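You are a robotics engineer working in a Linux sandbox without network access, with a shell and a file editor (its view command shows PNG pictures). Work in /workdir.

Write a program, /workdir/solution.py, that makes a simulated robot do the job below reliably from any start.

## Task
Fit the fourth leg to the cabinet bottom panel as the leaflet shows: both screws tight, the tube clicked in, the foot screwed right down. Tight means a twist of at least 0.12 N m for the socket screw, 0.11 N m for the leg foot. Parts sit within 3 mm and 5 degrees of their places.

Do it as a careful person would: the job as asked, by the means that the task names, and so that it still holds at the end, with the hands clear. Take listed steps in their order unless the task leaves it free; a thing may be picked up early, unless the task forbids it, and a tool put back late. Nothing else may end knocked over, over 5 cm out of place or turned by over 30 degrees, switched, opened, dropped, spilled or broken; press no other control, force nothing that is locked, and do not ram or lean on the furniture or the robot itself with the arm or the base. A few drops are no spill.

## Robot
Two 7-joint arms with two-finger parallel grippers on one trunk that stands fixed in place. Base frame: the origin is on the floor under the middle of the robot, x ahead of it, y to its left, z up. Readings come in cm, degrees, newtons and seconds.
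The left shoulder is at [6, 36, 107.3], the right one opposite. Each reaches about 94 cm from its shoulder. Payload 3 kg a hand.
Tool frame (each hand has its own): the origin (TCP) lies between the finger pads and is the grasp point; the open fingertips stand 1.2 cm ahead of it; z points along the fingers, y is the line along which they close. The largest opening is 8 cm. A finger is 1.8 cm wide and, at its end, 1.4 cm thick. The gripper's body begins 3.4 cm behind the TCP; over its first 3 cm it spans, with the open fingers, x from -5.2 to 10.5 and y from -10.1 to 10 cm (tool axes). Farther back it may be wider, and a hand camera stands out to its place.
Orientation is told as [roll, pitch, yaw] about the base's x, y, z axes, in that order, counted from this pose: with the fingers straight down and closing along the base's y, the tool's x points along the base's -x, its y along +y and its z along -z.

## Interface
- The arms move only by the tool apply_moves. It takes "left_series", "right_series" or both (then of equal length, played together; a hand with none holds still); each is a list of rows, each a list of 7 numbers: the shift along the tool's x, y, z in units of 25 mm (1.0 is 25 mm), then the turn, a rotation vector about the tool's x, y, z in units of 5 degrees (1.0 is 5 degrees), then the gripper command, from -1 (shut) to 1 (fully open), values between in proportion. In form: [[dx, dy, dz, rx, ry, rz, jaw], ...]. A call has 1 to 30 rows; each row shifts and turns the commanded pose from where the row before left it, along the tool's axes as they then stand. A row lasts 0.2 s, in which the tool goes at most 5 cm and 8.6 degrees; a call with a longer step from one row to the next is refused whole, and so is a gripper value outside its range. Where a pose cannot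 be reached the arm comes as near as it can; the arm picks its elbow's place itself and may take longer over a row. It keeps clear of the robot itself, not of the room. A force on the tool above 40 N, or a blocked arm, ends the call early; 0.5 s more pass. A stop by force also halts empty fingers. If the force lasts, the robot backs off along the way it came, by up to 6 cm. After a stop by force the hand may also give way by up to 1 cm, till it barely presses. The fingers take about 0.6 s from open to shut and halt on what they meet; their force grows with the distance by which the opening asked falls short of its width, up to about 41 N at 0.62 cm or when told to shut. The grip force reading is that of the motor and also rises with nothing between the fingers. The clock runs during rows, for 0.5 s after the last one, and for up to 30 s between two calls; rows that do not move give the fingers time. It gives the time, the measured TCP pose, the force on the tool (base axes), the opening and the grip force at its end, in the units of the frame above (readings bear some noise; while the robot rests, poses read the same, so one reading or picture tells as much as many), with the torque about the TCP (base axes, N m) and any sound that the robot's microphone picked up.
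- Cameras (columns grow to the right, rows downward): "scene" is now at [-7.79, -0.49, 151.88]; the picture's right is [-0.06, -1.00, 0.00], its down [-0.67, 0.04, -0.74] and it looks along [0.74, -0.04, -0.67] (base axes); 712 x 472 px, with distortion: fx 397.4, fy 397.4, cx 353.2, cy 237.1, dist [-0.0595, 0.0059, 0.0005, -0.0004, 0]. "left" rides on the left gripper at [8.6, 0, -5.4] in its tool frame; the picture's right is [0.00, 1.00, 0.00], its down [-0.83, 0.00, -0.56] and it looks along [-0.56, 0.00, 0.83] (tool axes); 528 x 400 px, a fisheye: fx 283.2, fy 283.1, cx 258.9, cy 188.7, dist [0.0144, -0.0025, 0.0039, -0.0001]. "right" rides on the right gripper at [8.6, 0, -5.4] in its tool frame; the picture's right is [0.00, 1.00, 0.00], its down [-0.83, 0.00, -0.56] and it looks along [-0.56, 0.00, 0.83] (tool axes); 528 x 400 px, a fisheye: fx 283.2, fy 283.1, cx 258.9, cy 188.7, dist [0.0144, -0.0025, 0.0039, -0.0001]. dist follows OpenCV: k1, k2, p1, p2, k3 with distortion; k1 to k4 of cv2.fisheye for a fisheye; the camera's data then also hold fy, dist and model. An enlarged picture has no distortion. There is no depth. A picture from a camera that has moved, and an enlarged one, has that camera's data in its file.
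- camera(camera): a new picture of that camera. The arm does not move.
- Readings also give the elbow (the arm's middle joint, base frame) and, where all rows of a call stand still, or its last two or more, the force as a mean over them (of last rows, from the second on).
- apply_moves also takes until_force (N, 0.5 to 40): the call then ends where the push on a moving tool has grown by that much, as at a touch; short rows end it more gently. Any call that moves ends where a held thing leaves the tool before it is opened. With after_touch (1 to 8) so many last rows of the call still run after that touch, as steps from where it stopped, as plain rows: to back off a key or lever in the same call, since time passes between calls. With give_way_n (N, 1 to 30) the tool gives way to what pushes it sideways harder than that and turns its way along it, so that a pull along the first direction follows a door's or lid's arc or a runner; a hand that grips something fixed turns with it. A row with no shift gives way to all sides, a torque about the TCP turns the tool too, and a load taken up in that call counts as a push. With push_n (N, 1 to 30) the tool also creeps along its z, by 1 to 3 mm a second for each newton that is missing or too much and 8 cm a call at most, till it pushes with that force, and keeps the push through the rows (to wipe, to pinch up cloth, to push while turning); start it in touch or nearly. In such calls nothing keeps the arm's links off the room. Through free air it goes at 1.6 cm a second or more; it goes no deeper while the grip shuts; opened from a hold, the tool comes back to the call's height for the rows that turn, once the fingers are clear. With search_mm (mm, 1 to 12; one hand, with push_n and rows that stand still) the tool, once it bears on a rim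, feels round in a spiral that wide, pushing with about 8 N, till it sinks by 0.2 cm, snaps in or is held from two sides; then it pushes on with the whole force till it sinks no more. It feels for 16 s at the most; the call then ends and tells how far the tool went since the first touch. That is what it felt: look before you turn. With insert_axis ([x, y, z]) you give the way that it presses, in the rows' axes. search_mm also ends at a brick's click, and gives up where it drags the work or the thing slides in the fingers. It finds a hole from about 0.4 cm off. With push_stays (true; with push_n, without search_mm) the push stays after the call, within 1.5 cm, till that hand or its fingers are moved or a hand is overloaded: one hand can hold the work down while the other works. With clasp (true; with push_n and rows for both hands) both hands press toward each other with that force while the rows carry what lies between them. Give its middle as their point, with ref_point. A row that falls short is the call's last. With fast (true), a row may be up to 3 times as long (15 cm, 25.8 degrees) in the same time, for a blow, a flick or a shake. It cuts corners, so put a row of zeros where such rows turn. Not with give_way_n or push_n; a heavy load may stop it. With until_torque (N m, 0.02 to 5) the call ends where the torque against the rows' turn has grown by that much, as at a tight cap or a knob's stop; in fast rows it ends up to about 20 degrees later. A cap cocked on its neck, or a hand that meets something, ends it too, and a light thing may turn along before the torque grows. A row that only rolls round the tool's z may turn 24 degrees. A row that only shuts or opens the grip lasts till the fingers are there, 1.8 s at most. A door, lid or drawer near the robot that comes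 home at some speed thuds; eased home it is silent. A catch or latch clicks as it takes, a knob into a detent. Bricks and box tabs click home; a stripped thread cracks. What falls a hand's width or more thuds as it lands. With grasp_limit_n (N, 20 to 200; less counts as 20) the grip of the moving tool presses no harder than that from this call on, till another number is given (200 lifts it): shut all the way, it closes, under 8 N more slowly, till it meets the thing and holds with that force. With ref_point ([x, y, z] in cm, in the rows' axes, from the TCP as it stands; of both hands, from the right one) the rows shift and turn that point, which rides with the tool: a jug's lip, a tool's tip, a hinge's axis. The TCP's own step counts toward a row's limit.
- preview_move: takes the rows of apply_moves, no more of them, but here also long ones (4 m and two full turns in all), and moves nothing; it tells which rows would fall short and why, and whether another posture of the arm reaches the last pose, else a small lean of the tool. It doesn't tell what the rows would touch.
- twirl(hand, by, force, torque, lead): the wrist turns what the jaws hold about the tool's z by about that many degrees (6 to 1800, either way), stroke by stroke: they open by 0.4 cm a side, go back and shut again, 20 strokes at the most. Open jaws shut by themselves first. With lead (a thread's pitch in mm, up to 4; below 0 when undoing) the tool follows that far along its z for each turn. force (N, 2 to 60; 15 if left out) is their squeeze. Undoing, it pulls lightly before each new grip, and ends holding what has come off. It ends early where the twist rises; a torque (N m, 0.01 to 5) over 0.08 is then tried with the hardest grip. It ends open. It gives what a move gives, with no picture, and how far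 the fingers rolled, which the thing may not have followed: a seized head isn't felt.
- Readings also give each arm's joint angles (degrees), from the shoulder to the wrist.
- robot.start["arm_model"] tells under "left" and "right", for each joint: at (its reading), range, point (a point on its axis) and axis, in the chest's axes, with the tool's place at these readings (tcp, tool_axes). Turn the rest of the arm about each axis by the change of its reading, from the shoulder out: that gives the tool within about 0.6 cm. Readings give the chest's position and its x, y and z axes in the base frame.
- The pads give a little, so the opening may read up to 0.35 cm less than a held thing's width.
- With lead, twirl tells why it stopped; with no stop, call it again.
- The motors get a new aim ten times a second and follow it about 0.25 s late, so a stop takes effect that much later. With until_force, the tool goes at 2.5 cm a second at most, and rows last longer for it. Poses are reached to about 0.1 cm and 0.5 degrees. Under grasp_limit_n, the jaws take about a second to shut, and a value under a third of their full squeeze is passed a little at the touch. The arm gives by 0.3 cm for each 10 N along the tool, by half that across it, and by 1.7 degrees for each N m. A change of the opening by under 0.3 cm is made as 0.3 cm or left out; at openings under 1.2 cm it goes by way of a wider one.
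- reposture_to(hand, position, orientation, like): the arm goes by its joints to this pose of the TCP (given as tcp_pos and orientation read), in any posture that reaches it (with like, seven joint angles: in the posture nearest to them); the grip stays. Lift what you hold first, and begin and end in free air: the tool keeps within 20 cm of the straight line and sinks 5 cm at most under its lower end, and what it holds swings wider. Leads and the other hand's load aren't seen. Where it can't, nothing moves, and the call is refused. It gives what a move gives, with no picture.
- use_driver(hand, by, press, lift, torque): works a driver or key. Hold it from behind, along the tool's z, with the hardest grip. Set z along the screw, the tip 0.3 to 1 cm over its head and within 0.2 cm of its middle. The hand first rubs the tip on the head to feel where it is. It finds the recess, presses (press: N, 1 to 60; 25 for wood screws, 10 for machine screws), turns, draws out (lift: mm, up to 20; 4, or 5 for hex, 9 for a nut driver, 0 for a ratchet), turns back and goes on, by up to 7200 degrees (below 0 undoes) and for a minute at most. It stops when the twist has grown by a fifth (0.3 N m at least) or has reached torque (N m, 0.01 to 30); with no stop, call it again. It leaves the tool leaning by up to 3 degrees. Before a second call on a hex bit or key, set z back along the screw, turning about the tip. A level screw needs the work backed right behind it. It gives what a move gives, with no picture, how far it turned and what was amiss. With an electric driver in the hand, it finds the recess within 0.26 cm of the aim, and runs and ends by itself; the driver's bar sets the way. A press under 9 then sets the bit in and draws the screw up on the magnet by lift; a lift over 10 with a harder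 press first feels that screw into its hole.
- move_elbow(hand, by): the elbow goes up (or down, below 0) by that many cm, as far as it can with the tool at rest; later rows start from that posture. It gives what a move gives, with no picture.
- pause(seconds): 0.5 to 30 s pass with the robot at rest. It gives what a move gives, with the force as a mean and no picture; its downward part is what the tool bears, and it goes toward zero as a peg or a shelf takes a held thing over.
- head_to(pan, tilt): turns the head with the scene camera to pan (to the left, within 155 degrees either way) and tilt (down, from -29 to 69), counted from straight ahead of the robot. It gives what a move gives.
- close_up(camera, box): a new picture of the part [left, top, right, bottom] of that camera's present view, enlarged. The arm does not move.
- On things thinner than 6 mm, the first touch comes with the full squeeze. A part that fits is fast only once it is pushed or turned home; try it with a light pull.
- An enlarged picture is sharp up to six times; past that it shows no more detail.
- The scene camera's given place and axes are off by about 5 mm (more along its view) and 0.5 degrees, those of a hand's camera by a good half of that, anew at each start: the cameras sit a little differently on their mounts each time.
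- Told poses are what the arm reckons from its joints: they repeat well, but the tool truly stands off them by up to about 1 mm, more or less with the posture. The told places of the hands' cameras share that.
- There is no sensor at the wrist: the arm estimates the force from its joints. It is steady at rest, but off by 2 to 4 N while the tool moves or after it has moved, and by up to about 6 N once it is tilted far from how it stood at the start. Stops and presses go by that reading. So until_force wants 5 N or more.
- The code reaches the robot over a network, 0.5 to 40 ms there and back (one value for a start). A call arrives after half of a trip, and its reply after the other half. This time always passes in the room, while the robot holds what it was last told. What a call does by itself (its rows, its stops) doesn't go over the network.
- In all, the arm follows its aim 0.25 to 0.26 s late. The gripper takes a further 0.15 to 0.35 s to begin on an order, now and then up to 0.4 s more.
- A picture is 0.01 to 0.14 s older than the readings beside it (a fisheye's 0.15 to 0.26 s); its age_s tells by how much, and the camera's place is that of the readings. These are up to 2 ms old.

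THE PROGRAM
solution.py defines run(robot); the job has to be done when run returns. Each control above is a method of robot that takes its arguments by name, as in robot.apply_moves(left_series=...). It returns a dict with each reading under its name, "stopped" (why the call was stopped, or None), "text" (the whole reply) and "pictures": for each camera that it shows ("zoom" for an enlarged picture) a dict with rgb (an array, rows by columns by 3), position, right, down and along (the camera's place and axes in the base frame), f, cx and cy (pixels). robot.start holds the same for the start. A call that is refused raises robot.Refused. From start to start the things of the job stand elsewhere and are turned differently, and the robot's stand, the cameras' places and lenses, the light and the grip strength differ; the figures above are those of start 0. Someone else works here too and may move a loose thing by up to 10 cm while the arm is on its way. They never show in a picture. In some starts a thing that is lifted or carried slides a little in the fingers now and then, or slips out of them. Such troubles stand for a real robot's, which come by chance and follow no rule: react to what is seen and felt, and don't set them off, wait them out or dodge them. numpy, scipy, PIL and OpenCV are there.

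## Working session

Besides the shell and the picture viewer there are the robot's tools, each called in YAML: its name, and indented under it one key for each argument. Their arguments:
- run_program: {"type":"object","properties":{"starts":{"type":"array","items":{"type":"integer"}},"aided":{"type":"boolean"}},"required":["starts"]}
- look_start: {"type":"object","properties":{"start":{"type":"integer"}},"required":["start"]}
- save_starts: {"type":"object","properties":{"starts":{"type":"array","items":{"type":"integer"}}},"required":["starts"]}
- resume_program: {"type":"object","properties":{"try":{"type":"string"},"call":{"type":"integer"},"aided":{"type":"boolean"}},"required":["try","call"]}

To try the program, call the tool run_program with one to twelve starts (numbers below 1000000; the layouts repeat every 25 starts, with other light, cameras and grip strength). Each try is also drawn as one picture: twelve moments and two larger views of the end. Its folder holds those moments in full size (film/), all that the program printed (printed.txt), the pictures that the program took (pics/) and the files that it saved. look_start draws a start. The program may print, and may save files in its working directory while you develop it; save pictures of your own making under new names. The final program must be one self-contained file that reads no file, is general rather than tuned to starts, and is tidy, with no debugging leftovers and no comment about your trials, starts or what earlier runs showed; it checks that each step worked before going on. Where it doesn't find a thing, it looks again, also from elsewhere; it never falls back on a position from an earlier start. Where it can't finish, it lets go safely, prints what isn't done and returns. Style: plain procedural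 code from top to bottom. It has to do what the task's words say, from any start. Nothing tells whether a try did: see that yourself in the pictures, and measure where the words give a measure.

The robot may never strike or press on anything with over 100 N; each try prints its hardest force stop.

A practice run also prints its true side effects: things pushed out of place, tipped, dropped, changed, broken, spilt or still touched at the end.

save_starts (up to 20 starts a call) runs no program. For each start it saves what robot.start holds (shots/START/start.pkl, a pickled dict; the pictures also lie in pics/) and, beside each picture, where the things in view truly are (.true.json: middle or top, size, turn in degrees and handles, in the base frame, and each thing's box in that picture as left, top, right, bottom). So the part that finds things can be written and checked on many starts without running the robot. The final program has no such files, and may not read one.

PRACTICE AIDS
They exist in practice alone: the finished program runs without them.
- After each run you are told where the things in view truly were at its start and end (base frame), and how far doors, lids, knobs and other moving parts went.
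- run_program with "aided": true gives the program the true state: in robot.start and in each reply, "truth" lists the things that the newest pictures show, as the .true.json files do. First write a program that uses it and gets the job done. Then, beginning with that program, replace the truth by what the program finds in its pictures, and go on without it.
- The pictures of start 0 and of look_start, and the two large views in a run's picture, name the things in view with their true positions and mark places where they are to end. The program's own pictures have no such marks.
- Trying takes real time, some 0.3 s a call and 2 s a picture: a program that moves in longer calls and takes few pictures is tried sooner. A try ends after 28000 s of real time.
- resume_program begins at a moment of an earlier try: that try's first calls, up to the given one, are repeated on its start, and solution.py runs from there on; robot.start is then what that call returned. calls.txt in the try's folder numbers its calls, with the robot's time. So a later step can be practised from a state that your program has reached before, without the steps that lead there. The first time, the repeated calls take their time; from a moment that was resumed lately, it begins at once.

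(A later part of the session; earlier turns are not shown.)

```bash
cd /workdir && ls && wc -l src/*.py && cat src/a_shapes.py src/b_vision.py
```

```text
__pycache__
dev
my
pics
runs
shots
solution.py
src
start0
  191 src/a_shapes.py
  316 src/b_vision.py
  268 src/c_motion.py
  288 src/d_looking.py
  260 src/e_handling.py
  323 src/f_job.py
 1646 total
"""Fit the fourth levelling leg to the cabinet bottom panel.

The left hand assembles: socket, two screws, tube, foot. The right hand fetches what the
left one cannot reach. Things are found by fitting their shapes to the pictures.
Lengths are in cm and angles in degrees; a pose is a 4 x 4 matrix in the base frame.
"""
import functools
import heapq
import itertools

import cv2
import numpy as np
from scipy.optimize import least_squares, minimize
from scipy.spatial.transform import Rotation

# ---------------------------------------------------------------- poses

X, Y, Z = np.eye(3)
inv = np.linalg.inv
norm = np.linalg.norm


def unit(vector):
    return np.asarray(vector, float) / max(norm(vector), 1e-9)


def shift(x=0.0, y=0.0, z=0.0):
    pose = np.eye(4)
    pose[:3, 3] = x, y, z
    return pose


def turn(axis, angle=1.0):
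    """Turn about the axis by the angle times the axis' length."""
    pose = np.eye(4)
    pose[:3, :3] = cv2.Rodrigues(np.radians(angle) * np.asarray(axis, float))[0]
    return pose


def turn_vector(pose):
    return np.degrees(Rotation.from_matrix(pose[:3, :3]).as_rotvec())


def swing(source, target):
    """The smallest turn that takes one direction to another."""
    return turn(unit(np.cross(source, target)), angle_between(source, target))


def angle_between(a, b):
    return np.degrees(np.arctan2(norm(np.cross(a, b)), np.dot(a, b)))


def apply(pose, points):
    return np.asarray(points) @ pose[:3, :3].T + pose[:3, 3]


def about(point, motion):
    """The motion, taken about the given point instead of the origin."""
    return shift(*point) @ motion @ shift(*-np.asarray(point))


def heading(vector):
    return np.degrees(np.arctan2(vector[1], vector[0]))


def wrap(angle, period=360):
    return (angle + period / 2) % period - period / 2


def distance(a, b):
    return norm(a[:3, 3] - b[:3, 3])


def turn_between(a, b):
    return norm(turn_vector(inv(a) @ b))


def grid(x_range, y_range, step):
    return np.mgrid[x_range[0]:x_range[1]:step, y_range[0]:y_range[1]:step].reshape(2, -1).T


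# ---------------------------------------------------------------- shapes

TABLE = 74.0
PANEL_TOP = 1.9
SEAT = shift(12.2, -8.75, PANEL_TOP)          # the free socket's place on the panel
FITTED = [(-12.2, -8.75), (-12.2, 8.75), (12.2, 8.75)]
PEG_HOLES = [(0, -1.2, 0), (0, 1.2, 0)]
SCREW_HOLES = [(-3.3, 0, 0), (3.3, 0, 0)]
SCREW_STANDS = [(-2.5, 0, 2.2), (2.5, 0, 2.2)]  # where the screws' tips are in their block
PEG, PLATE, BOSS = 0.9, 0.5, 2.6              # heights of the socket, from the underside of its plate
TUBE_LENGTH, FOOT_HEIGHT, SCREW_LENGTH, DRIVER_LENGTH = 7.5, 4.1, 2.1, 22.0
THREAD_LENGTH = 1.8
TUBE_TOP = PLATE + TUBE_LENGTH                # heights of a fitted leg over the panel
LEG_HEIGHT = TUBE_TOP + FOOT_HEIGHT - THREAD_LENGTH


def slab(colour, length, width, bottom, top, corner=0.0, x=0.0, y=0.0):
    """A box with rounded upright edges, with points on its edges and points inside it."""
    middle = np.array([x, y, (bottom + top) / 2])
    half = np.array([length, width, top - bottom]) / 2
    rim = []
    for quarter, signs in enumerate(((1, 1), (-1, 1), (-1, -1), (1, -1))):
        for angle in np.linspace(0, np.pi / 2, 7 if corner else 1) + quarter * np.pi / 2:
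            rim.append((half[:2] - corner) * signs + corner * np.array([np.cos(angle), np.sin(angle)]))
    edges = np.array([(*point, z) for point in rim for z in (-half[2], half[2])])
    steps = [np.linspace(-1, 1, int(min(2 + size / 1.5, 7))) * max(size - 0.25 - 0.3 * corner, 0) for size in half]
    inner = np.unique(list(itertools.product(*steps)), axis=0)
    return dict(colour=colour, middle=middle, half=half, corner=corner, outline=edges + middle, inner=inner + middle)


def rod(colour, diameter, bottom, top, x=0.0, y=0.0):
    return slab(colour, diameter, diameter, bottom, top, diameter / 2, x, y)


def board(side, face, length, width, height):
    return [slab(side, length, width, 0, height), slab(face, length, width, height - 0.01, height)]


def leg(x=0.0, y=0.0, z=0.0):
    """Plate, boss, tube and foot of a fitted leg."""
    return [slab('black', 8.8, 4.8, z, z + PLATE, 0.8, x, y), rod('black', 4.1, z + PLATE, z + BOSS, x, y),
            rod('any', 3.4, z + BOSS, z + TUBE_TOP, x, y), rod('black', 5.1, z + LEG_HEIGHT - 1.2, z + LEG_HEIGHT, x, y)]


# Each thing is a list of parts; later parts hide earlier ones. The socket's origin is under its
# plate, the driver's and the screw's at the tip, the foot's at the end of its stud. The tube's
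# origin is its middle, and its z points to the countersunk end, which takes the foot.
SHAPES = {
    'panel': board('any', 'white', 37, 28, PANEL_TOP) + [part for x, y in FITTED for part in leg(x, y, PANEL_TOP)],
    'driver': [rod('any', 0.6, 0, 8), rod('any', 3.0, 8, 11), slab('red', 4.2, 4.2, 11, DRIVER_LENGTH, 0.5)],
    'tool block': board('wood', 'lit wood', 10.5, 7, 7),
    'parts block': board('wood', 'lit wood', 22, 6, 3),
    'screw block': board('wood', 'lit wood', 10, 5, 3),
    'screwdriver': [rod('any', 0.6, -15.7, -4.7), rod('orange', 2.5, -5.3, -3.3),
                    rod('orange', 2.9, 3.1, 4.7), rod('black', 3.1, -3.3, 3.1)],
    'socket': leg()[:2],
    'foot': [rod('black', 2.1, 0, THREAD_LENGTH), rod('black', 2.9, THREAD_LENGTH, 2.9),
             rod('black', 5.1, 2.9, FOOT_HEIGHT)],
    'tube': [rod('grey', 3.4, -TUBE_LENGTH / 2, TUBE_LENGTH / 2)],
    'screw': [rod('steel', 0.6, 0, 1.6), rod('steel', 1.05, 1.6, SCREW_LENGTH)],
}

# The ways in which each thing rests on a level top, before it is turned about the upright and shifted.
LEVEL = np.eye(4)
STANCES = {
    'panel': [LEVEL],
    'driver': [shift(z=0.6)],
    'tool block': [LEVEL],
    'parts block': [LEVEL],
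    'screw block': [LEVEL],
    'screwdriver': [shift(z=1.5) @ turn(Y, 90)],
    'socket': [shift(z=0.95) @ turn(Y, 12.5)],
    'foot': [LEVEL, shift(x=-2, z=0.85) @ turn(Y, 60), shift(z=FOOT_HEIGHT) @ turn(Y, 180)],
    'tube': [shift(z=1.7) @ turn(Y, 90), shift(z=TUBE_LENGTH / 2)],
}


def outline(parts, pose=LEVEL):
    return apply(pose, np.vstack([part['outline'] for part in parts]))


def middle(parts, pose=LEVEL):
    points = outline(parts)
    return apply(pose, (points.min(0) + points.max(0)) / 2)


def skin(parts, step=1.7):
    """Points spread over the parts' surfaces."""
    points = []
    for part in parts:
        half, corner = part['half'], part['corner']
        box = np.array(list(itertools.product(*[np.linspace(-size, size, int(2 * size / step) + 2) for size in half])))
        box = box[np.isclose(np.abs(box), half).any(1)]
        core = np.clip(box[:, :2], corner - half[:2], half[:2] - corner)
        beyond = box[:, :2] - core
        box[:, :2] = core + beyond * corner / np.maximum(norm(beyond, axis=1, keepdims=True), corner + 1e-9)
        points.append(box + part['middle'])
    return np.vstack(points)


def gaps(points, parts, pose):
    """Each point's distance from the parts; below zero inside them."""
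    local = apply(inv(pose), points)[:, None]
    corners = np.array([part['corner'] for part in parts])
    out = np.abs(local - [part['middle'] for part in parts]) - [part['half'] for part in parts]
    x, y, z = out[..., 0] + corners, out[..., 1] + corners, out[..., 2]
    side = np.hypot(np.maximum(x, 0), np.maximum(y, 0)) + np.minimum(np.maximum(x, y), 0) - corners
    return (np.hypot(np.maximum(side, 0), np.maximum(z, 0)) + np.minimum(np.maximum(side, z), 0)).min(1)


# ---------------------------------------------------------------- pictures

def camera_pose(picture):
    pose = shift(*picture['position'])
    pose[:3, :3] = Rotation.from_matrix(np.transpose([picture[key] for key in ('right', 'down', 'along')])).as_matrix()
    return pose


def project(view, points):
    local = (np.asarray(points) - view['pose'][:3, 3]) @ view['pose'][:3, :3]
    return local[..., :2] / np.maximum(local[..., 2:], 0.5) * view['f'] + view['centre']


def back_project(view, pixels, height):
    """The points at that height which show at the pixels."""
    flat = (np.atleast_2d(pixels) - view['centre']) / view['f']
    rays = np.c_[flat, np.ones(len(flat))] @ view['pose'][:3, :3].T
    eye = view['pose'][:3, 3]
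    return eye + rays * ((height - eye[2]) / np.minimum(rays[:, 2:], -1e-3))


def in_picture(view, points, border=0):
    pixels = project(view, points)
    return np.all((pixels >= border) & (pixels < np.array(view['light'].shape[::-1]) - 1 - border), axis=-1)


def make_view(picture):
    """An enlarged picture with its camera: grey values, and logarithms of brightness and of two colour ratios."""
    rgb = cv2.GaussianBlur(picture['rgb'].astype(np.float32), (0, 0), 1.0)
    colour = np.log(rgb + 4)
    return dict(pose=camera_pose(picture), f=picture['f'], centre=np.array([picture['cx'], picture['cy']]),
                grey=rgb.mean(2), hidden=np.zeros(rgb.shape[:2], bool),
                light=colour.mean(2), warm=colour[..., 0] - colour[..., 2], red=colour[..., 0] - colour[..., 1])


def sample(image, pixels):
    pixels = np.asarray(pixels, np.float32)
    flat = pixels.reshape(-1, pixels.shape[-2], 2)
    values = cv2.remap(np.asarray(image, np.float32), flat, None, cv2.INTER_LINEAR, borderMode=cv2.BORDER_REPLICATE)
    return values.reshape(pixels.shape[:-1])


def pixels_per_cm(view, point):
    return view['f'] / ((point - view['pose'][:3, 3]) @ view['pose'][:3, 2])


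def above(values, level, softness):
    return np.clip((values - level) / softness, -1, 1)


def colour_evidence(view):
    """For each colour, how much each pixel speaks for it (1) or against it (-1).

    Colours are judged against the blue table top, which takes out the light's strength and cast.
    """
    smooth = cv2.blur(view['warm'], (7, 7))
    lit = (view['light'] > np.median(view['light']) - 0.7) & ~view['hidden']
    blue = lit & (smooth < np.percentile(smooth[lit], 4) + 0.08)
    light, warm, red = (view[key] - np.median(view[key][blue]) for key in ('light', 'warm', 'red'))
    table = np.minimum(-above(cv2.blur(warm, (3, 3)), 0.115, 0.05), above(light, -1.3, 0.2))
    plain = np.minimum(-table, np.maximum(-above(warm, 0.52, 0.1), -above(light, -1.3, 0.2)))
    tinted = above(warm, 0.58, 0.1)
    wood = np.minimum(tinted, -above(red, 0.56, 0.06))
    evidence = {
        'white': np.minimum(plain, above(light, 0.42, 0.1)),
        'grey': np.minimum.reduce([plain, -above(light, 0.5, 0.1), np.maximum(above(light, -0.45, 0.15), 0.6)]),
        'black': np.minimum(plain, -above(light, -0.15, 0.15)),
        'wood': np.minimum(wood, 0.7 - 0.3 * above(light, 0.1, 0.15)),
        'lit wood': np.minimum(wood, 0.5 + 0.5 * above(light, 0.1, 0.15)),
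        'orange': np.minimum.reduce([tinted, above(red, 0.5, 0.05), -above(red, 1.0, 0.1)]),
        'red': above(red, 1.0, 0.15),
        'steel': np.minimum(-tinted, above(light, -0.3, 0.2)),
    }
    # Another thing may stand in front, so only bare table speaks fully against a colour.
    evidence = {key: np.maximum(value, -0.65 - 0.35 * table) for key, value in evidence.items()}
    evidence.update(any=-0.3 * table, table=table)
    return {key: value * ~view['hidden'] for key, value in evidence.items()}


def paint(view, parts, pose):
    """The picture region that the parts cover, and for each of its pixels the number of the part."""
    outlines = [project(view, apply(pose, part['outline'])) for part in parts]
    size = view['light'].shape[::-1]
    low = np.clip(np.min([points.min(0) for points in outlines], 0), 0, np.subtract(size, 1)).astype(int)
    high = np.clip(np.max([points.max(0) for points in outlines], 0) + 2, low + 1, size).astype(int)
    labels = np.zeros((high - low)[::-1], np.uint8)
    for number, points in enumerate(outlines, 1):
        hull = cv2.convexHull(np.round(np.clip(points - low, -3e4, 3e4) * 16).astype(np.int32))
        cv2.fillConvexPoly(labels, hull, number, shift=4)
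    return (slice(low[1], high[1]), slice(low[0], high[0])), labels


def agreement(view, evidence, parts, pose):
    """The evidence summed over the shape's picture, and the area that this picture has."""
    region, labels = paint(view, parts, pose)
    total = area = 0.0
    for number, part in enumerate(parts, 1):
        mask = cv2.compare(labels, number, cv2.CMP_EQ)
        count = cv2.countNonZero(mask)
        total += count * cv2.mean(evidence[part['colour']][region], mask)[0]
        area += count * (part['colour'] != 'any')
    return total, max(area, 1.0)


def silhouette(view, parts, pose, margin=0):
    region, labels = paint(view, parts, pose)
    mask = np.zeros(view['light'].shape, np.uint8)
    mask[region] = labels > 0
    return cv2.dilate(mask, np.ones((2 * margin + 1,) * 2, np.uint8)) > 0


def refine(view, evidence, parts, posed, steps, tolerance=0.02, stiffness=0.0):
    """Fit the shape, whose pose is posed(values). Gives the pose and the share of it that agrees."""
    steps = np.array(steps, float)
    area = agreement(view, evidence, parts, posed(0 * steps))[1]

    def misfit(values):
        return stiffness * values @ values - agreement(view, evidence, parts, posed(values * steps))[0] / area

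    values = 0 * steps
    for size in (1.0, 0.3):
        simplex = values + size * np.vstack([0 * steps, np.eye(len(steps))])
        values = minimize(misfit, values, method='Nelder-Mead', options=dict(
            initial_simplex=simplex, xatol=tolerance, fatol=1.0, maxfev=60 * len(steps))).x
    total, area = agreement(view, evidence, parts, posed(values * steps))
    return posed(values * steps), total / area


def slid(pose):
    """The poses that a thing takes when it is shifted and turned on a level top."""
    return lambda values: shift(*values[:2]) @ about(pose[:3, 3], turn(Z, values[2])) @ pose


def refine_standing(view, evidence, name, pose):
    extent = np.ptp(outline(SHAPES[name], pose), axis=0)[:2].max()
    return refine(view, evidence, SHAPES[name], slid(pose), (0.8, 0.8, 100 / extent), tolerance=0.05)


def search(view, evidence, name, rests):
    """Try the thing in all headings, for each stance at its spots, and refine the best tries."""
    parts = [part for part in SHAPES[name] if part['colour'] != 'any']
    main = max(parts, key=lambda part: len(part['inner']))
    limit = np.array(view['light'].shape[::-1]) - 1

    def votes(part, pose, spots):
        pixels = project(view, spots[:, None] + apply(pose, part['inner']))
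        inside = np.all((pixels >= 0) & (pixels <= limit), axis=-1)
        pixels = np.clip(pixels, 0, limit).astype(int)
        return evidence[part['colour']][pixels[..., 1], pixels[..., 0]] * inside

    fits = []
    for stance, spots in rests:
        spots = spots[np.mean(votes(main, stance, spots) > 0, axis=1) > 0.15]
        tries = []
        for yaw in range(0, 360, 12) if len(spots) else ():
            pose = turn(Z, yaw) @ stance
            scores = np.hstack([votes(part, pose, spots) for part in parts]).mean(1)
            tries.append((scores.max(), shift(*spots[scores.argmax()]) @ pose))
        chosen = []
        for _, pose in sorted(tries, key=lambda item: -item[0]):
            if len(chosen) < 3 and all(distance(pose, other) > 3 or turn_between(pose, other) > 40 for other in chosen):
                chosen.append(pose)
        fits += [refine_standing(view, evidence, name, pose) for pose in chosen]
    return max(fits, default=(None, -1.0), key=lambda fit: agreement(view, evidence, SHAPES[name], fit[0])[0])


def explain(view, evidence, name, pose):
    """Take the pixels that a thing accounts for out of the evidence for other things."""
    for colour in {part['colour'] for part in SHAPES[name]} - {'white'}:
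        mask = silhouette(view, [part for part in SHAPES[name] if part['colour'] == colour], pose, 2)
        for key in ('wood', 'lit wood') if 'wood' in colour else ('grey', 'black', 'orange'):
            evidence[key][mask] = np.minimum(evidence[key][mask], -0.2)


def rim_points(view, parts, pose):
    """Points on the shape's visible outline, in its own frame, and the outward way at each in the picture."""
    points, normals = [], []
    for part in parts:
        pixels = project(view, apply(pose, part['outline']))
        ring = cv2.convexHull(pixels.astype(np.float32), returnPoints=False).ravel()
        for start, end in zip(ring, np.roll(ring, -1)):
            edge = pixels[end] - pixels[start]
            count = int(norm(edge) / 6 + 0.7)
            for share in (np.arange(count) + 0.5) / max(count, 1):
                points.append(part['outline'][start] * (1 - share) + part['outline'][end] * share)
                normals.append(unit([edge[1], -edge[0]]))
    points, normals = np.array(points), np.array(normals)
    covered = silhouette(view, parts, pose) | view['hidden']
    beside = project(view, apply(pose, points)) + 3 * normals
    visible = in_picture(view, apply(pose, points), 8) & (sample(covered, beside) < 0.5)
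    return points[visible], normals[visible]


def fit_outline(view, parts, posed, spreads, reaches=(0.6, 0.25, 0.1)):
    """Fit a shape's outline to the edges of something dark on a light ground.

    The pose is posed(values), and the values are expected within their spreads. Gives the pose
    and the share of the outline that lies on an edge.
    """
    values = np.zeros(len(spreads))
    scale = pixels_per_cm(view, middle(parts, posed(values)))
    for reach in reaches:
        points, normals = rim_points(view, parts, posed(values))
        if len(points) < 12:
            return posed(values), 0.0
        pixels = project(view, apply(posed(values), points))
        offsets = np.arange(-int(reach * scale) - 2, int(reach * scale) + 3)
        slopes = np.gradient(sample(view['grey'], pixels[:, None] + offsets[:, None] * normals[:, None]), axis=1)
        peaks = np.maximum(slopes - 0.7 * slopes.max(1, keepdims=True), 0)
        peaks *= np.abs(offsets - offsets[slopes.argmax(1), None]) < 5
        edges = pixels + normals * (peaks @ offsets / (peaks.sum(1) + 1e-6))[:, None]
        strong = slopes.max(1) > max(0.25 * np.percentile(slopes.max(1), 80), 1.0)

        def misses(values):
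            return np.sum((project(view, apply(posed(values), points)) - edges) * normals, axis=1)[strong] / scale

        def residuals(values):
            bounded = np.arctan(misses(values) / (0.15 * reach)) * 0.15 * reach
            return np.r_[bounded / (0.004 * np.sqrt(len(points))), values / spreads]

        values = least_squares(residuals, values, x_scale=spreads).x
    return posed(values), np.sum(np.abs(misses(values)) < 0.04) / len(points)


def find_holes(view, expected):
    """The seat's pose and the pixels of its four holes, or None. The pose is headed like the expected one."""
    height = expected[2, 3]
    size = int(1.8 * pixels_per_cm(view, expected[:3, 3])) | 1
    white = cv2.morphologyEx(view['grey'], cv2.MORPH_CLOSE, np.ones((size, size), np.uint8))
    dark = (view['grey'] < 0.65 * white) & (white > 0.5 * white.max()) & ~view['hidden']
    pegs, pilots = [], []
    for contour in cv2.findContours(dark.astype(np.uint8), cv2.RETR_LIST, cv2.CHAIN_APPROX_NONE)[0]:
        rim = back_project(view, contour[:, 0], height)
        moments = cv2.moments(rim[:, :2].astype(np.float32))
        diameter = 2 * np.sqrt(moments['m00'] / np.pi)
        if 0.35 < diameter < 1.35:
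            centre = np.array([moments['m10'] / moments['m00'], moments['m01'] / moments['m00'], height])
            if norm(rim - centre, axis=1).max() < 0.65 * diameter:
                (pegs if diameter > 0.8 else pilots).append(centre)
    for pair, ends in itertools.product(itertools.permutations(pegs, 2), itertools.permutations(pilots, 2)):
        holes = np.array(pair + ends)
        seat = shift(*holes.mean(0)) @ turn(Z, heading(ends[1] - ends[0]))
        if turn_between(seat, expected) < 90 and np.abs(apply(seat, PEG_HOLES + SCREW_HOLES) - holes).max() < 0.25:
            return seat, project(view, holes)
    return None


# ---------------------------------------------------------------- what is where

PLACES = {}                                   # pose of each loose thing that no hand holds
HELD = {}                                     # hand: name of the thing and its pose in the tool frame
HOMES = {}                                    # where the things belong that have to go back
DONE = []                                     # the finished parts of the job
EDGES = {}                                    # the table top's near, right and left edge
BACK_EDGE = 101.0                             # the leaflet stands behind this
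SEARCH_ORDER = [['panel'], ['driver'], ['tool block'], ['parts block'], ['screw block'],
                ['socket'], ['screwdriver'], ['foot', 'tube']]


def seat():
    return PLACES['panel'] @ SEAT


def on_table(points, margin):
    x, y = np.asarray(points)[..., 0], np.asarray(points)[..., 1]
    return ((x > EDGES['near'] + margin) & (x < BACK_EDGE)
            & (y > EDGES['right'] + margin) & (y < EDGES['left'] - margin))


def table_evidence(view):
    """Colour evidence without the floor, the walls and the leaflet."""
    evidence = colour_evidence(view)
    rows, columns = np.indices(view['light'].shape)
    ground = back_project(view, np.c_[columns.ravel(), rows.ravel()], TABLE)
    if not EDGES:
        bare = cv2.erode(evidence['table'], np.ones((5, 5))).ravel() > 0.5
        (near, right, _), (_, left, _) = np.percentile(ground[bare], (0.1, 99.9), axis=0)
        EDGES.update(near=near, right=right, left=left)
    outside = ~on_table(ground, -1.0).reshape(rows.shape)
    for key in ('white', 'grey', 'black', 'wood', 'lit wood', 'orange'):
        evidence[key][outside] = np.minimum(evidence[key][outside], -0.2)
    return evidence


def possible_rests(name, near, radius):
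    """The stances in which the thing could be, each with the spots where it could be so."""
    spots = grid((EDGES['near'], BACK_EDGE), (EDGES['right'], EDGES['left']), 1.4)
    spots = np.c_[spots, np.full(len(spots), TABLE)]
    if name == 'tool block' and 'driver' in PLACES:
        near, radius = PLACES['driver'][:3, 3], 3.5
    if near is not None:
        spots = spots[norm(spots[:, :2] - near[:2], axis=1) < radius]
    if name in ('socket', 'foot', 'tube') and 'panel' in PLACES:
        spots[gaps(spots, SHAPES['panel'], PLACES['panel']) <= 0.01, 2] += PANEL_TOP
    if name == 'socket' and 'parts block' in PLACES:
        raised = gaps(spots, SHAPES['parts block'], PLACES['parts block'])
        return [(LEVEL, spots[raised < 1] + 3 * Z), (STANCES[name][0], spots[raised > 4])]
    return [(stance, spots) for stance in STANCES[name]]


def seek(view, evidence, names, near=None, radius=np.inf):
    """Search for things that may be taken for each other. Gives the poses that explain the picture best."""
    results = []
    for order in itertools.permutations(names):
        rest = {key: value.copy() for key, value in evidence.items()}
        found, total = {}, 0.0
        for name in order:
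            pose, share = search(view, rest, name, possible_rests(name, near, radius))
            if share > 0.25:
                found[name] = pose
                total += agreement(view, rest, SHAPES[name], pose)[0]
                explain(view, rest, name, pose)
        results.append((total, found))
    return max(results, key=lambda result: result[0])[1]
```

```bash
cd /workdir && cat src/c_motion.py src/d_looking.py
```

```text
# ---------------------------------------------------------------- moving

class Trouble(Exception):
    """A step did not go as it should."""


DOWN = turn(Y, 180)                           # the tool with its fingers straight down
SIDE = {'left': 1, 'right': -1}
OTHER = {'left': 'right', 'right': 'left'}
SHOULDER = {hand: np.array([6, 36 * side, 107.3]) for hand, side in SIDE.items()}
REACH = 71.0                                  # from the shoulder to the wrist, with the elbow still bent
HAND_BODY = [slab('any', 4.2, 20.4, -7, -3.4), slab('any', 6.4, 20.4, -11, -7), rod('any', 8.8, -24, -11),
             slab('any', 2.3, 3.6, -8, -4.5, x=-4.15), slab('any', 7.6, 3.2, -8.2, -4.9, x=7.4)]
READINGS = {}                                 # the robot and its latest readings
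OPENING = {'left': 8.0, 'right': 8.0}         # the openings last asked for


def command(name, **arguments):
    robot = READINGS['robot']
    try:
        reply = getattr(robot, name)(**arguments)
    except robot.Refused as refusal:
        raise Trouble(f'{name} was refused: {refusal}')
    READINGS.update(reply)
    return reply


def tool(hand):
    pose = shift(*READINGS[f'{hand}_tcp_pos'])
    pose[:3, :3] = Rotation.from_euler('xyz', READINGS[f'{hand}_orientation'], degrees=True).as_matrix()
    return pose @ DOWN


def width(hand):
    return READINGS[f'{hand}_grip_width']


def pointing(position, yaw=0.0, lean=0.0, roll=0.0):
    """A tool pose. With a lean above zero the camera's side goes down; a roll lowers one finger."""
    return shift(*position) @ turn(Z, yaw) @ turn(X, roll) @ turn(Y, -lean) @ DOWN


def fingers(opening):
    return [slab('any', length, thick, bottom, top, y=side * (opening + thick) / 2) for side in (-1, 1)
            for length, thick, bottom, top in ((1.8, 1.45, -0.7, 1.3), (2.0, 2.0, -2, -0.7), (2.2, 2.6, -3.4, -2))]


@functools.lru_cache(None)
def hand_skin(opening):
    return skin(fingers(opening) + HAND_BODY)


@functools.lru_cache(None)
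def thing_skin(name):
    return skin(SHAPES[name], 1.2)


def room(points, ignore=()):
    """The least distance from the points to the things on the table."""
    least = min(3.0, BACK_EDGE - points[:, 0].max())
    for name, pose in PLACES.items():
        if name not in ignore:
            corners = outline(SHAPES[name], pose)
            near = np.all((points > corners.min(0) - least) & (points < corners.max(0) + least), axis=1)
            if near.any():
                least = min(least, gaps(points[near], SHAPES[name], pose).min())
    return least


def clearance(hand, pose, opening, load=None, ignore=()):
    """The room that a hand and its load have at the pose. The table counts as a little farther off."""
    points = hand_skin(round(opening, 1))
    if load:
        points = np.vstack([points, apply(load[1], thing_skin(load[0]))])
    points = apply(pose, points)
    height = points[:, 2].min() - TABLE
    return min(room(points, ignore), 8 * height)


def stretch(hand, pose):
    """The distance from the shoulder to the wrist."""
    arm = pose[..., :3, 3] - 20.7 * pose[..., :3, 2] - SHOULDER[hand]
    along = np.sum(arm * pose[..., :3, 2], axis=-1)
    return np.hypot(along, np.sqrt(np.sum(arm * arm, axis=-1) - along ** 2) - 8.8)


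def posture(hand, pose, wrist=-45.0):
    """The pose as position, twist and lean, and about the angle that the last joint has in it.

    Of the twists that give this pose, the one is taken that brings the last joint nearest to wrist.
    """
    tilt = swing(-Z, pose[:3, 2])
    twist = heading(-(inv(tilt) @ pose)[:3, 0])
    azimuth = heading(apply(pose, [0, 0, -20.7]) - SHOULDER[hand])
    sideways = turn_vector(tilt) @ turn(Z, azimuth)[:3, 0]
    joint = SIDE[hand] * (twist - azimuth + 0.9 * sideways)
    turns = round((wrist - joint) / 360)
    lean = apply(turn(Z, -twist), turn_vector(tilt))
    return np.r_[pose[:3, 3], twist + 360 * turns * SIDE[hand], lean[:2]], joint + 360 * turns


def present_posture(hand):
    return posture(hand, tool(hand), READINGS[f'{hand}_joint angles'][6])[0]


def posture_pose(values):
    return shift(*values[:3]) @ turn(Z, values[3]) @ turn([*values[4:], 0]) @ DOWN


def effort(hand, pose):
    """A cost for poses near the arm's limits, infinite for those beyond them."""
    length = stretch(hand, pose)
    if length > REACH or angle_between(pose[:3, 2], -Z) > 63:
        return np.inf
    off = abs(posture(hand, pose)[1] + 45)
    return np.inf if off > 146 else max(off - 115, 0) / 15 + 0.5 * max(length - REACH + 2.5, 0) ** 2


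def strain(hand, poses, opening, load=None, ignore=()):
    """A cost for poses that are hard to reach or have little room, infinite for impossible ones."""
    cost = max(effort(hand, pose) for pose in poses)
    least = 3.0
    for pose in poses:
        if cost == np.inf or least < 0.25:
            break
        least = min(least, clearance(hand, pose, opening, load, ignore))
    return np.inf if least < 0.25 else cost + 8 * max(1.6 - least, 0) ** 2


def best_first(options, penalty):
    """Go through (cost, option) pairs in the order of cost plus penalty, which is reckoned only as needed."""
    heap = [(cost, number, False, option) for number, (cost, option) in enumerate(options) if cost < np.inf]
    heapq.heapify(heap)
    while heap:
        cost, number, rated, option = heapq.heappop(heap)
        if rated:
            yield cost, option
        elif (extra := penalty(option)) < np.inf:
            heapq.heappush(heap, (cost + extra, number, True, option))


def detour(hand, pose):
    """A small cost for the way from the hand's present pose."""
    if stretch(hand, pose) > REACH:
        return np.inf
    way = posture(hand, pose)[0] - present_posture(hand)
    return min(norm(way[:3]), 10) / 10 + norm(way[3:]) / 90


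def rows_along(hand, poses):
    steps = [inv(start) @ end for start, end in zip([tool(hand)] + poses, poses)]
    return [[*map(float, step[:3, 3] / 2.5), *map(float, turn_vector(step) / 5), OPENING[hand] / 4 - 1]
            for step in steps]


def follow(hand, rows, **options):
    """Play the rows. Gives the last reply; a stop that was not asked for is trouble."""
    for first in range(0, len(rows), 30):
        reply = command('apply_moves', **{f'{hand}_series': rows[first:first + 30]}, **options)
        stop = reply['stopped'] or ''
        if 'left the tool' in stop and hand in HELD:
            raise Trouble(f'the {HELD.pop(hand)[0]} slipped out of the {hand} hand')
        if stop and not options:
            raise Trouble(stop)
        if stop:
            break
    return reply


def move(hand, goal, step=3.0, **options):
    """Go straight to the goal. Gives True if the move was ended by a touch."""
    start = tool(hand)
    way, rotation = goal[:3, 3] - start[:3, 3], turn_vector(goal @ inv(start))
    count = int(max(norm(way) / step, norm(rotation) / 8)) + 1
    poses = [shift(*way * share) @ about(start[:3, 3], turn(rotation, share)) @ start
             for share in np.linspace(0, 1, count + 1)[1:]]
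    return bool(follow(hand, rows_along(hand, poses), **options)['stopped'])


def settle(hand, goal):
    """Go to the goal, and correct what the arm's readings show to be left."""
    for _ in range(4):
        move(hand, goal)
        if distance(tool(hand), goal) < 0.03 and turn_between(tool(hand), goal) < 0.25:
            return
    if distance(tool(hand), goal) > 0.15:
        raise Trouble(f'the {hand} hand does not reach its aim')


def set_opening(hand, opening):
    OPENING[hand] = opening
    follow(hand, [[0, 0, 0, 0, 0, 0, opening / 4 - 1]])


def route(hand, goal, lift):
    """Poses on a way to the goal that rises by lift over the higher end and stays within reach."""
    start, end = present_posture(hand), posture(hand, goal)[0]
    corners = [start, end]
    if lift is not None:
        top = max(start[2], end[2]) + lift
        corners[1:1] = [np.r_[corner[:2], top, corner[3:]] for corner in (start, end)]
    limit = max(REACH, stretch(hand, tool(hand)))
    poses = []
    for first, last in zip(corners, corners[1:]):
        way = last - first
        count = int(np.ceil(max(norm(way[:3]) / 4.2, norm(way[3:]) / 8)))
        for values in np.linspace(first, last, count + 1)[1:]:
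            pose = posture_pose(values)
            inward = unit((SHOULDER[hand] - values[:3]) * [1, 1, 0])
            poses.append(shift(*inward * 1.1 * max(stretch(hand, pose) - limit, 0)) @ pose)
    return poses or [goal]


def within_reach(hand, poses):
    every = len(poses) // 28 + 1
    chosen = poses[every - 1:-2:every] + poses[-2:]
    reply = command('preview_move', **{f'{hand}_series': rows_along(hand, chosen)})
    return f'{hand} hand would fall short' not in reply


def travel(hand, goal, then=()):
    """Go to the goal over or past everything, if the arm can go on from there to the further poses.

    Gives False, without having moved, if there is no such way.
    """
    opening, load = max(OPENING[hand], width(hand)), HELD.get(hand)
    other = OTHER[hand]
    blocking = [(fingers(width(other)) + HAND_BODY, tool(other))]
    if other in HELD:
        blocking.append((SHAPES[HELD[other][0]], tool(other) @ HELD[other][1]))

    def free(pose):
        points = apply(pose, hand_skin(round(opening, 1)))
        return min([clearance(hand, pose, opening, load)]
                   + [gaps(points, *thing).min() for thing in blocking if distance(pose, tool(other)) < 45])

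    def clear(pose, margin):
        aside = [least - 0.3 + 0.15 * norm((pose - end)[:2, 3]) for end, least in ends]
        return free(pose) > min(margin, *aside)

    ends = [(pose, free(pose)) for pose in (tool(hand), goal)]
    previews = 0
    for margin, lift in itertools.product((2.0, 0.7), (None, 0, 3, 6, 10, 14, 19, 25)):
        poses = route(hand, goal, lift)
        if previews < 2 and all(clear(pose, margin) for pose in poses):
            previews += 1
            if within_reach(hand, poses + list(then)):
                follow(hand, rows_along(hand, poses))
                if distance(tool(hand), goal) > 1 or turn_between(tool(hand), goal) > 3:
                    move(hand, goal)
                return True
    return False


def go(hand, goal):
    if not travel(hand, goal):
        raise Trouble(f'the {hand} hand finds no way')


def park(hand):
    """Take the hand to the side, out of the other arm's way and out of the head camera's view."""
    spot = np.array([40, 55 * SIDE[hand], 104])
    if norm(tool(hand)[:3, 3] - spot) > 3:
        _, _, _, twist, *lean = present_posture(hand)
        twist = np.clip(twist * SIDE[hand], -110, 90) * SIDE[hand]
        go(hand, posture_pose([*spot, twist, *(lean if hand in HELD else (0, 0))]))


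# ---------------------------------------------------------------- looking

LENSES = {}                                   # a full picture of each camera
MOUNTS = {}                                   # the told pose of each hand camera in its tool frame
FAULTS = {'scene': LEVEL, 'left': LEVEL, 'right': LEVEL}  # each camera's true pose, seen from its told one


def around(points, margin):
    """The corners of boxes about the points."""
    corners = np.array(list(itertools.product((-1, 1), repeat=3))) * margin
    return (np.atleast_2d(points)[:, None] + corners).reshape(-1, 3)


def look(camera, points):
    """An enlarged picture that shows the points, with the hand's own fingers and load marked as hidden."""
    lens = LENSES[camera]
    if camera == 'scene':
        local = apply(inv(camera_pose(lens) @ FAULTS[camera]), points)
        flat = local[:, :2] / local[:, 2:]
    else:
        command('pause', seconds=0.5)
        local = apply(inv(tool(camera) @ MOUNTS[camera]), points)
        side = norm(local[:, :2], axis=1, keepdims=True) + 1e-6
        flat = local[:, :2] / side * np.arctan2(side, local[:, 2:])
    pixels = flat * lens['f'] + [lens['cx'], lens['cy']]
    size = np.array(lens['rgb'].shape[1::-1])
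    low = np.clip(pixels.min(0), 0, size - 60)
    high = np.clip(pixels.max(0), low + 60, size)
    view = make_view(command('close_up', camera=camera, box=[int(edge) for edge in (*low, *high)])['pictures']['zoom'])
    if camera != 'scene':
        view['tool'] = view['pose'] @ inv(MOUNTS[camera])
    view['pose'] = view['pose'] @ FAULTS[camera]
    if camera != 'scene':
        margin = int(0.25 * pixels_per_cm(view, view['tool'][:3, 3]))
        view['fingers'] = view['hidden'] = silhouette(view, fingers(width(camera)), view['tool'], margin)
        if camera in HELD:
            name, in_hand = HELD[camera]
            view['hidden'] = view['fingers'] | silhouette(view, SHAPES[name], view['tool'] @ in_hand, 2 * margin)
    return view


def loose(names):
    """Those of the things that should be lying somewhere on the table."""
    return [name for name in names if name not in DONE and all(name != load[0] for load in HELD.values())]


def survey():
    """Find everything with the head camera. What still is where it was known to be keeps its pose."""
    for hand in SIDE:
        park(hand)
    left, right = EDGES.get('left', 66), EDGES.get('right', -60)
    corners = [(53, min(left, 75), TABLE), (53, max(right, -65), TABLE), (95, 0, TABLE + 24)]
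    view = look('scene', np.array(corners))
    evidence = table_evidence(view)
    for names in SEARCH_ORDER:
        lost = []
        for name in loose(names):
            if name in PLACES:
                pose, share = refine_standing(view, evidence, name, PLACES[name])
                if share > 0.45 and np.abs(outline(SHAPES[name], pose) - outline(SHAPES[name], PLACES[name])).max() < 2:
                    explain(view, evidence, name, pose)
                    continue
                del PLACES[name]
            lost.append(name)
        for name, pose in seek(view, evidence, lost).items():
            PLACES[name] = pose
            explain(view, evidence, name, pose)


def notice(view, sought=None):
    """Correct the poses of the things that a hand camera's picture shows. Gives the names of those seen."""
    evidence = table_evidence(view)
    seen = []
    for name in loose(sum(SEARCH_ORDER, [])):
        if name not in PLACES:
            continue
        known = PLACES[name]
        points = apply(known, np.vstack([part['inner'] for part in SHAPES[name] if part['colour'] != 'any']))
        shown = in_picture(view, points).mean()
        judged = shown > 0.45 and (name == sought or name not in ('panel', 'driver'))
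        if judged:
            fits = [refine_standing(view, evidence, name, known)]
            if len(STANCES[name]) > 1 and shown > 0.9:
                other = search(view, evidence, name, possible_rests(name, middle(SHAPES[name], known), 6))
                if other[1] > 0.5:
                    fits.append(other)
            scores = [agreement(view, evidence, SHAPES[name], pose)[0] for pose, _ in fits]
            pose, share = fits[-1] if scores[-1] > 1.03 * scores[0] else fits[0]
            if share > 0.6:
                PLACES[name] = pose
                seen.append(name)
        if shown > 0 and (name in seen or not judged):
            explain(view, evidence, name, PLACES[name])
    return seen, evidence


def sight(hand, name):
    """Look at the thing from where the hand is. It is trouble if it is gone or has been moved."""
    before = middle(SHAPES[name], PLACES[name])
    view = look(hand, around(outline(SHAPES[name], PLACES[name]), [5, 5, 0]))
    seen, evidence = notice(view, name)
    if name not in seen:
        del PLACES[name]
        raise Trouble(f'the {name} is not where it was')
    if norm(middle(SHAPES[name], PLACES[name]) - before) > 4.5:
        raise Trouble(f'the {name} has been moved')
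    return view, evidence


def view_poses(point, spot, yaws=range(0, 360, 15), leans=(0, -15, 15, -30, 30)):
    """Tool poses, with costs, that have the point at the given spot of the tool frame."""
    return [(abs(lean) / 8, pointing(point, yaw, lean) @ shift(*-np.array(spot, float))) for yaw in yaws for lean in leans]


def go_to_any(hand, options, ignore=()):
    """Go to the best of the poses. Gives that pose."""
    opening, load = max(OPENING[hand], width(hand)), HELD.get(hand)
    options = [(cost + detour(hand, pose), pose) for cost, pose in options]
    ranked = best_first(options, lambda pose: strain(hand, [pose], opening, load, ignore))
    for _, pose in itertools.islice(ranked, 8):
        if travel(hand, pose):
            return pose
    raise Trouble(f'the {hand} hand finds no place to go to')


def ensure_known(name):
    """Find a thing whose place is not known: with the head camera, then from above with the hands' cameras."""
    if name not in PLACES:
        survey()
    for hand, y in (('right', -8), ('right', -32), ('left', 14), ('left', 42)):
        if name not in PLACES and hand not in HELD:
            park(OTHER[hand])
            spot = np.array([78, y, TABLE])
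            go_to_any(hand, view_poses(spot, (-6, 0, 28), yaws=(0,), leans=(0, 15)))
            view = look(hand, around(spot, [22, 20, 0]))
            PLACES.update(seek(view, notice(view)[1], [name]))
    if name not in PLACES:
        raise Trouble(f'the {name} is not to be found')


def sight_holes():
    """Measure the seat's holes from where the left hand is. Gives the picture and the holes' pixels."""
    view = look('left', around(seat()[:3, 3], [6.5, 6.5, 0]))
    found = find_holes(view, seat())
    if not found:
        del PLACES['panel']
        raise Trouble('the holes for the socket are not where they were')
    PLACES['panel'] = found[0] @ inv(SEAT)
    return view, found[1]


def align_head_camera():
    """Measure the seat, and shift all that the head camera has found by the error that it made there."""
    park('right')
    rough = seat()[:3, 3]
    go_to_any('left', view_poses(rough, (0, 0, 19)))
    sight_holes()
    error = shift(*seat()[:3, 3] - rough)
    PLACES.update({name: error @ pose for name, pose in PLACES.items() if name != 'panel'})
    EDGES.update(near=EDGES['near'] + error[0, 3], left=EDGES['left'] + error[1, 3], right=EDGES['right'] + error[1, 3])
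    FAULTS['scene'] = inv(camera_pose(LENSES['scene'])) @ error @ camera_pose(LENSES['scene']) @ FAULTS['scene']


def calibrate_hand_camera():
    """Find how the left camera truly sits, from four views of the seat's holes."""
    park('right')
    point = seat()[:3, 3]

    def stations(yaw):
        return [pointing(point, yaw + half_turn) @ shift(*-np.array(spot))
                for half_turn, spot in ((0, (2, 4, 17)), (0, (0, 0, 5)), (-180, (0, 0, 5)), (-180, (2, 4, 17)))]

    options = [(0, stations(yaw)) for yaw in range(0, 360, 10)]
    options = [(detour('left', poses[0]), poses) for _, poses in options]
    _, poses = next(best_first(options, lambda poses: strain('left', poses, 8)), (0, []))
    shots = []
    for pose in poses:
        go('left', pose)
        shots.append(sight_holes())
    if not shots:
        raise Trouble('the seat cannot be seen from all sides')

    def residuals(values):
        fault = shift(*values[:3]) @ turn(values[3:6])
        holes = apply(shift(*values[6:9]) @ seat() @ turn(Z, values[9]), PEG_HOLES + SCREW_HOLES)
        misses = [back_project(dict(view, pose=view['pose'] @ fault), pixels, holes[0, 2]) - holes for view, pixels in shots]
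        return np.r_[np.ravel(misses) / 0.015, values[:3] / 0.3, values[3:6] / 0.4, values[8] / 0.04]

    fit = least_squares(residuals, np.zeros(10))
    if np.abs(fit.fun[:-7]).max() * 0.015 > 0.15:
        raise Trouble('the panel moved while it was measured')
    FAULTS['left'] = FAULTS['left'] @ shift(*fit.x[:3]) @ turn(fit.x[3:6])
    PLACES['panel'] = shift(*fit.x[6:9]) @ seat() @ turn(Z, fit.x[9]) @ inv(SEAT)


def sight_seat(yaws=range(0, 360, 15)):
    """Look past the left hand's load at the seat, and measure the holes or the socket there."""
    load = HELD.get('left')
    depth = max(11, outline(SHAPES[load[0]], load[1])[:, 2].max() + (TUBE_TOP + 3 if 'tube' in DONE else 6)) if load else 11
    go_to_any('left', view_poses(seat()[:3, 3], (4, 0, depth), yaws, (0, 15)))
    if 'socket' not in DONE:
        return sight_holes()[0]
    view = look('left', around(outline(SHAPES['socket'], seat()), [1.2, 1.2, 0]))
    pose, share = fit_socket(view, seat())
    if share < 0.5:
        del PLACES['panel']
        raise Trouble('the socket is not where it was')
    PLACES['panel'] = pose @ inv(SEAT)
    return view


def fit_socket(view, expected):
    if 'tube' in DONE:
        view = dict(view, hidden=view['hidden'] | silhouette(view, leg()[2:3], expected, 12))
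    return fit_outline(view, SHAPES['socket'], slid(expected), (0.5, 0.5, 5), (1.2, 0.5, 0.2, 0.1))


def measure_load():
    """Hold the left hand's load over the white panel, and see how it sits in the fingers."""
    name, in_hand = HELD['left']
    parts = SHAPES[name][:1] if name == 'driver' else SHAPES[name]
    points = outline(parts, in_hand)
    tip = np.array([0, 0, points[:, 2].max()])
    sight_line = tip - MOUNTS['left'][:3, 3]
    options = [(cost + height / 6 + norm(spot) / 8, pose)
               for spot in ((0, 0), (2, -4), (-2, -4), (3, 0), (-3, 0), (2, 4), (-2, 4)) for height in (2, 5, 9)
               for cost, pose in view_poses(apply(PLACES['panel'], (*spot, PANEL_TOP)),
                                            tip + sight_line * height / sight_line[2], range(0, 360, 30), (0, 15))]
    here = go_to_any('left', options)
    shown = points[points[:, 2] > tip[2] - 4.5]
    view = look('left', around(apply(here, shown), 0.9))
    view['hidden'] = view['fingers'] | silhouette(view, SHAPES['panel'][2:], PLACES['panel'], 8)
    if name == 'driver':
        view['hidden'] |= silhouette(view, [rod('any', 4, 7, 11)], view['tool'] @ in_hand)

    def posed(values):
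        return view['tool'] @ shift(*values[:3]) @ turn([*values[3:5], 0]) @ in_hand @ turn(Z, values[5])

    spreads = (0.06, 0.06, 0.1, 0.5, 2, 5)
    pose, share = fit_outline(view, parts, posed, spreads, (0.8, 0.4, 0.2, 0.1))
    if share < 0.35:
        raise Trouble(f'the {name} does not show in the fingers as it should')
    HELD['left'] = name, inv(view['tool']) @ pose


def sight_screw(hand, stand):
    """Look at the screw block, and measure the screw that stands there."""
    view, evidence = sight(hand, 'screw block')
    pose = PLACES['screw block'] @ shift(*stand)
    head = [rod('steel', 0.95, SCREW_LENGTH - 0.01, SCREW_LENGTH)]
    pose, share = refine(view, evidence, head, lambda values: shift(*values) @ pose, (0.3, 0.3))
    if share < 0:
        raise Trouble('a screw is missing from its block')
    PLACES['screw'] = pose


def face_tube():
    """Look at one end of the tube, and turn its known pose so that z points to the countersunk end."""
    pose = PLACES['tube']
    ends = [end for end in (pose, pose @ turn(Y, 180)) if end[2, 2] > -0.5]

    def eye_poses(hand):
        for end, azimuth, elevation, yaw in itertools.product(ends, (0, -25, 25), (40, 55, 68), range(0, 360, 30)):
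            point = apply(end, [0, 0, TUBE_LENGTH / 2])
            bearing = heading(end[:3, 2] if end[2, 2] < 0.5 else SHOULDER[hand] - point) + azimuth
            way = (turn(Z, bearing) @ turn(Y, -elevation))[:3, 0]
            upright = pointing(point, yaw)
            aim = swing((upright @ MOUNTS[hand] @ turn(X, 10))[:3, 2], -way) @ upright
            aim[:3, 3] += point + 15 * way - (aim @ MOUNTS[hand])[:3, 3]
            if room(point + np.outer(range(2, 15), way), ['tube']) > 1.8:
                yield abs(azimuth) / 20 + elevation / 8 + angle_between(aim[:3, 2], -Z) / 20, aim

    hand = 'right' if pose[1, 3] < 10 else 'left'
    park(OTHER[hand])
    go_to_any(hand, list(eye_poses(hand)))
    sight(hand, 'tube')
    if abs(PLACES['tube'][:3, 2] @ pose[:3, 2]) < 0.9:
        raise Trouble('the tube does not lie as it seemed')
    eye = (tool(hand) @ MOUNTS[hand])[:3, 3]
    end = max((PLACES['tube'], PLACES['tube'] @ turn(Y, 180)), key=lambda end: end[:3, 2] @ (eye - end[:3, 3]))
    view = look(hand, around(apply(end, [0, 0, TUBE_LENGTH / 2]), 1.9))
    PLACES['tube'] = end if countersunk(view, end) else end @ turn(Y, 180)


def countersunk(view, end):
    return True
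```

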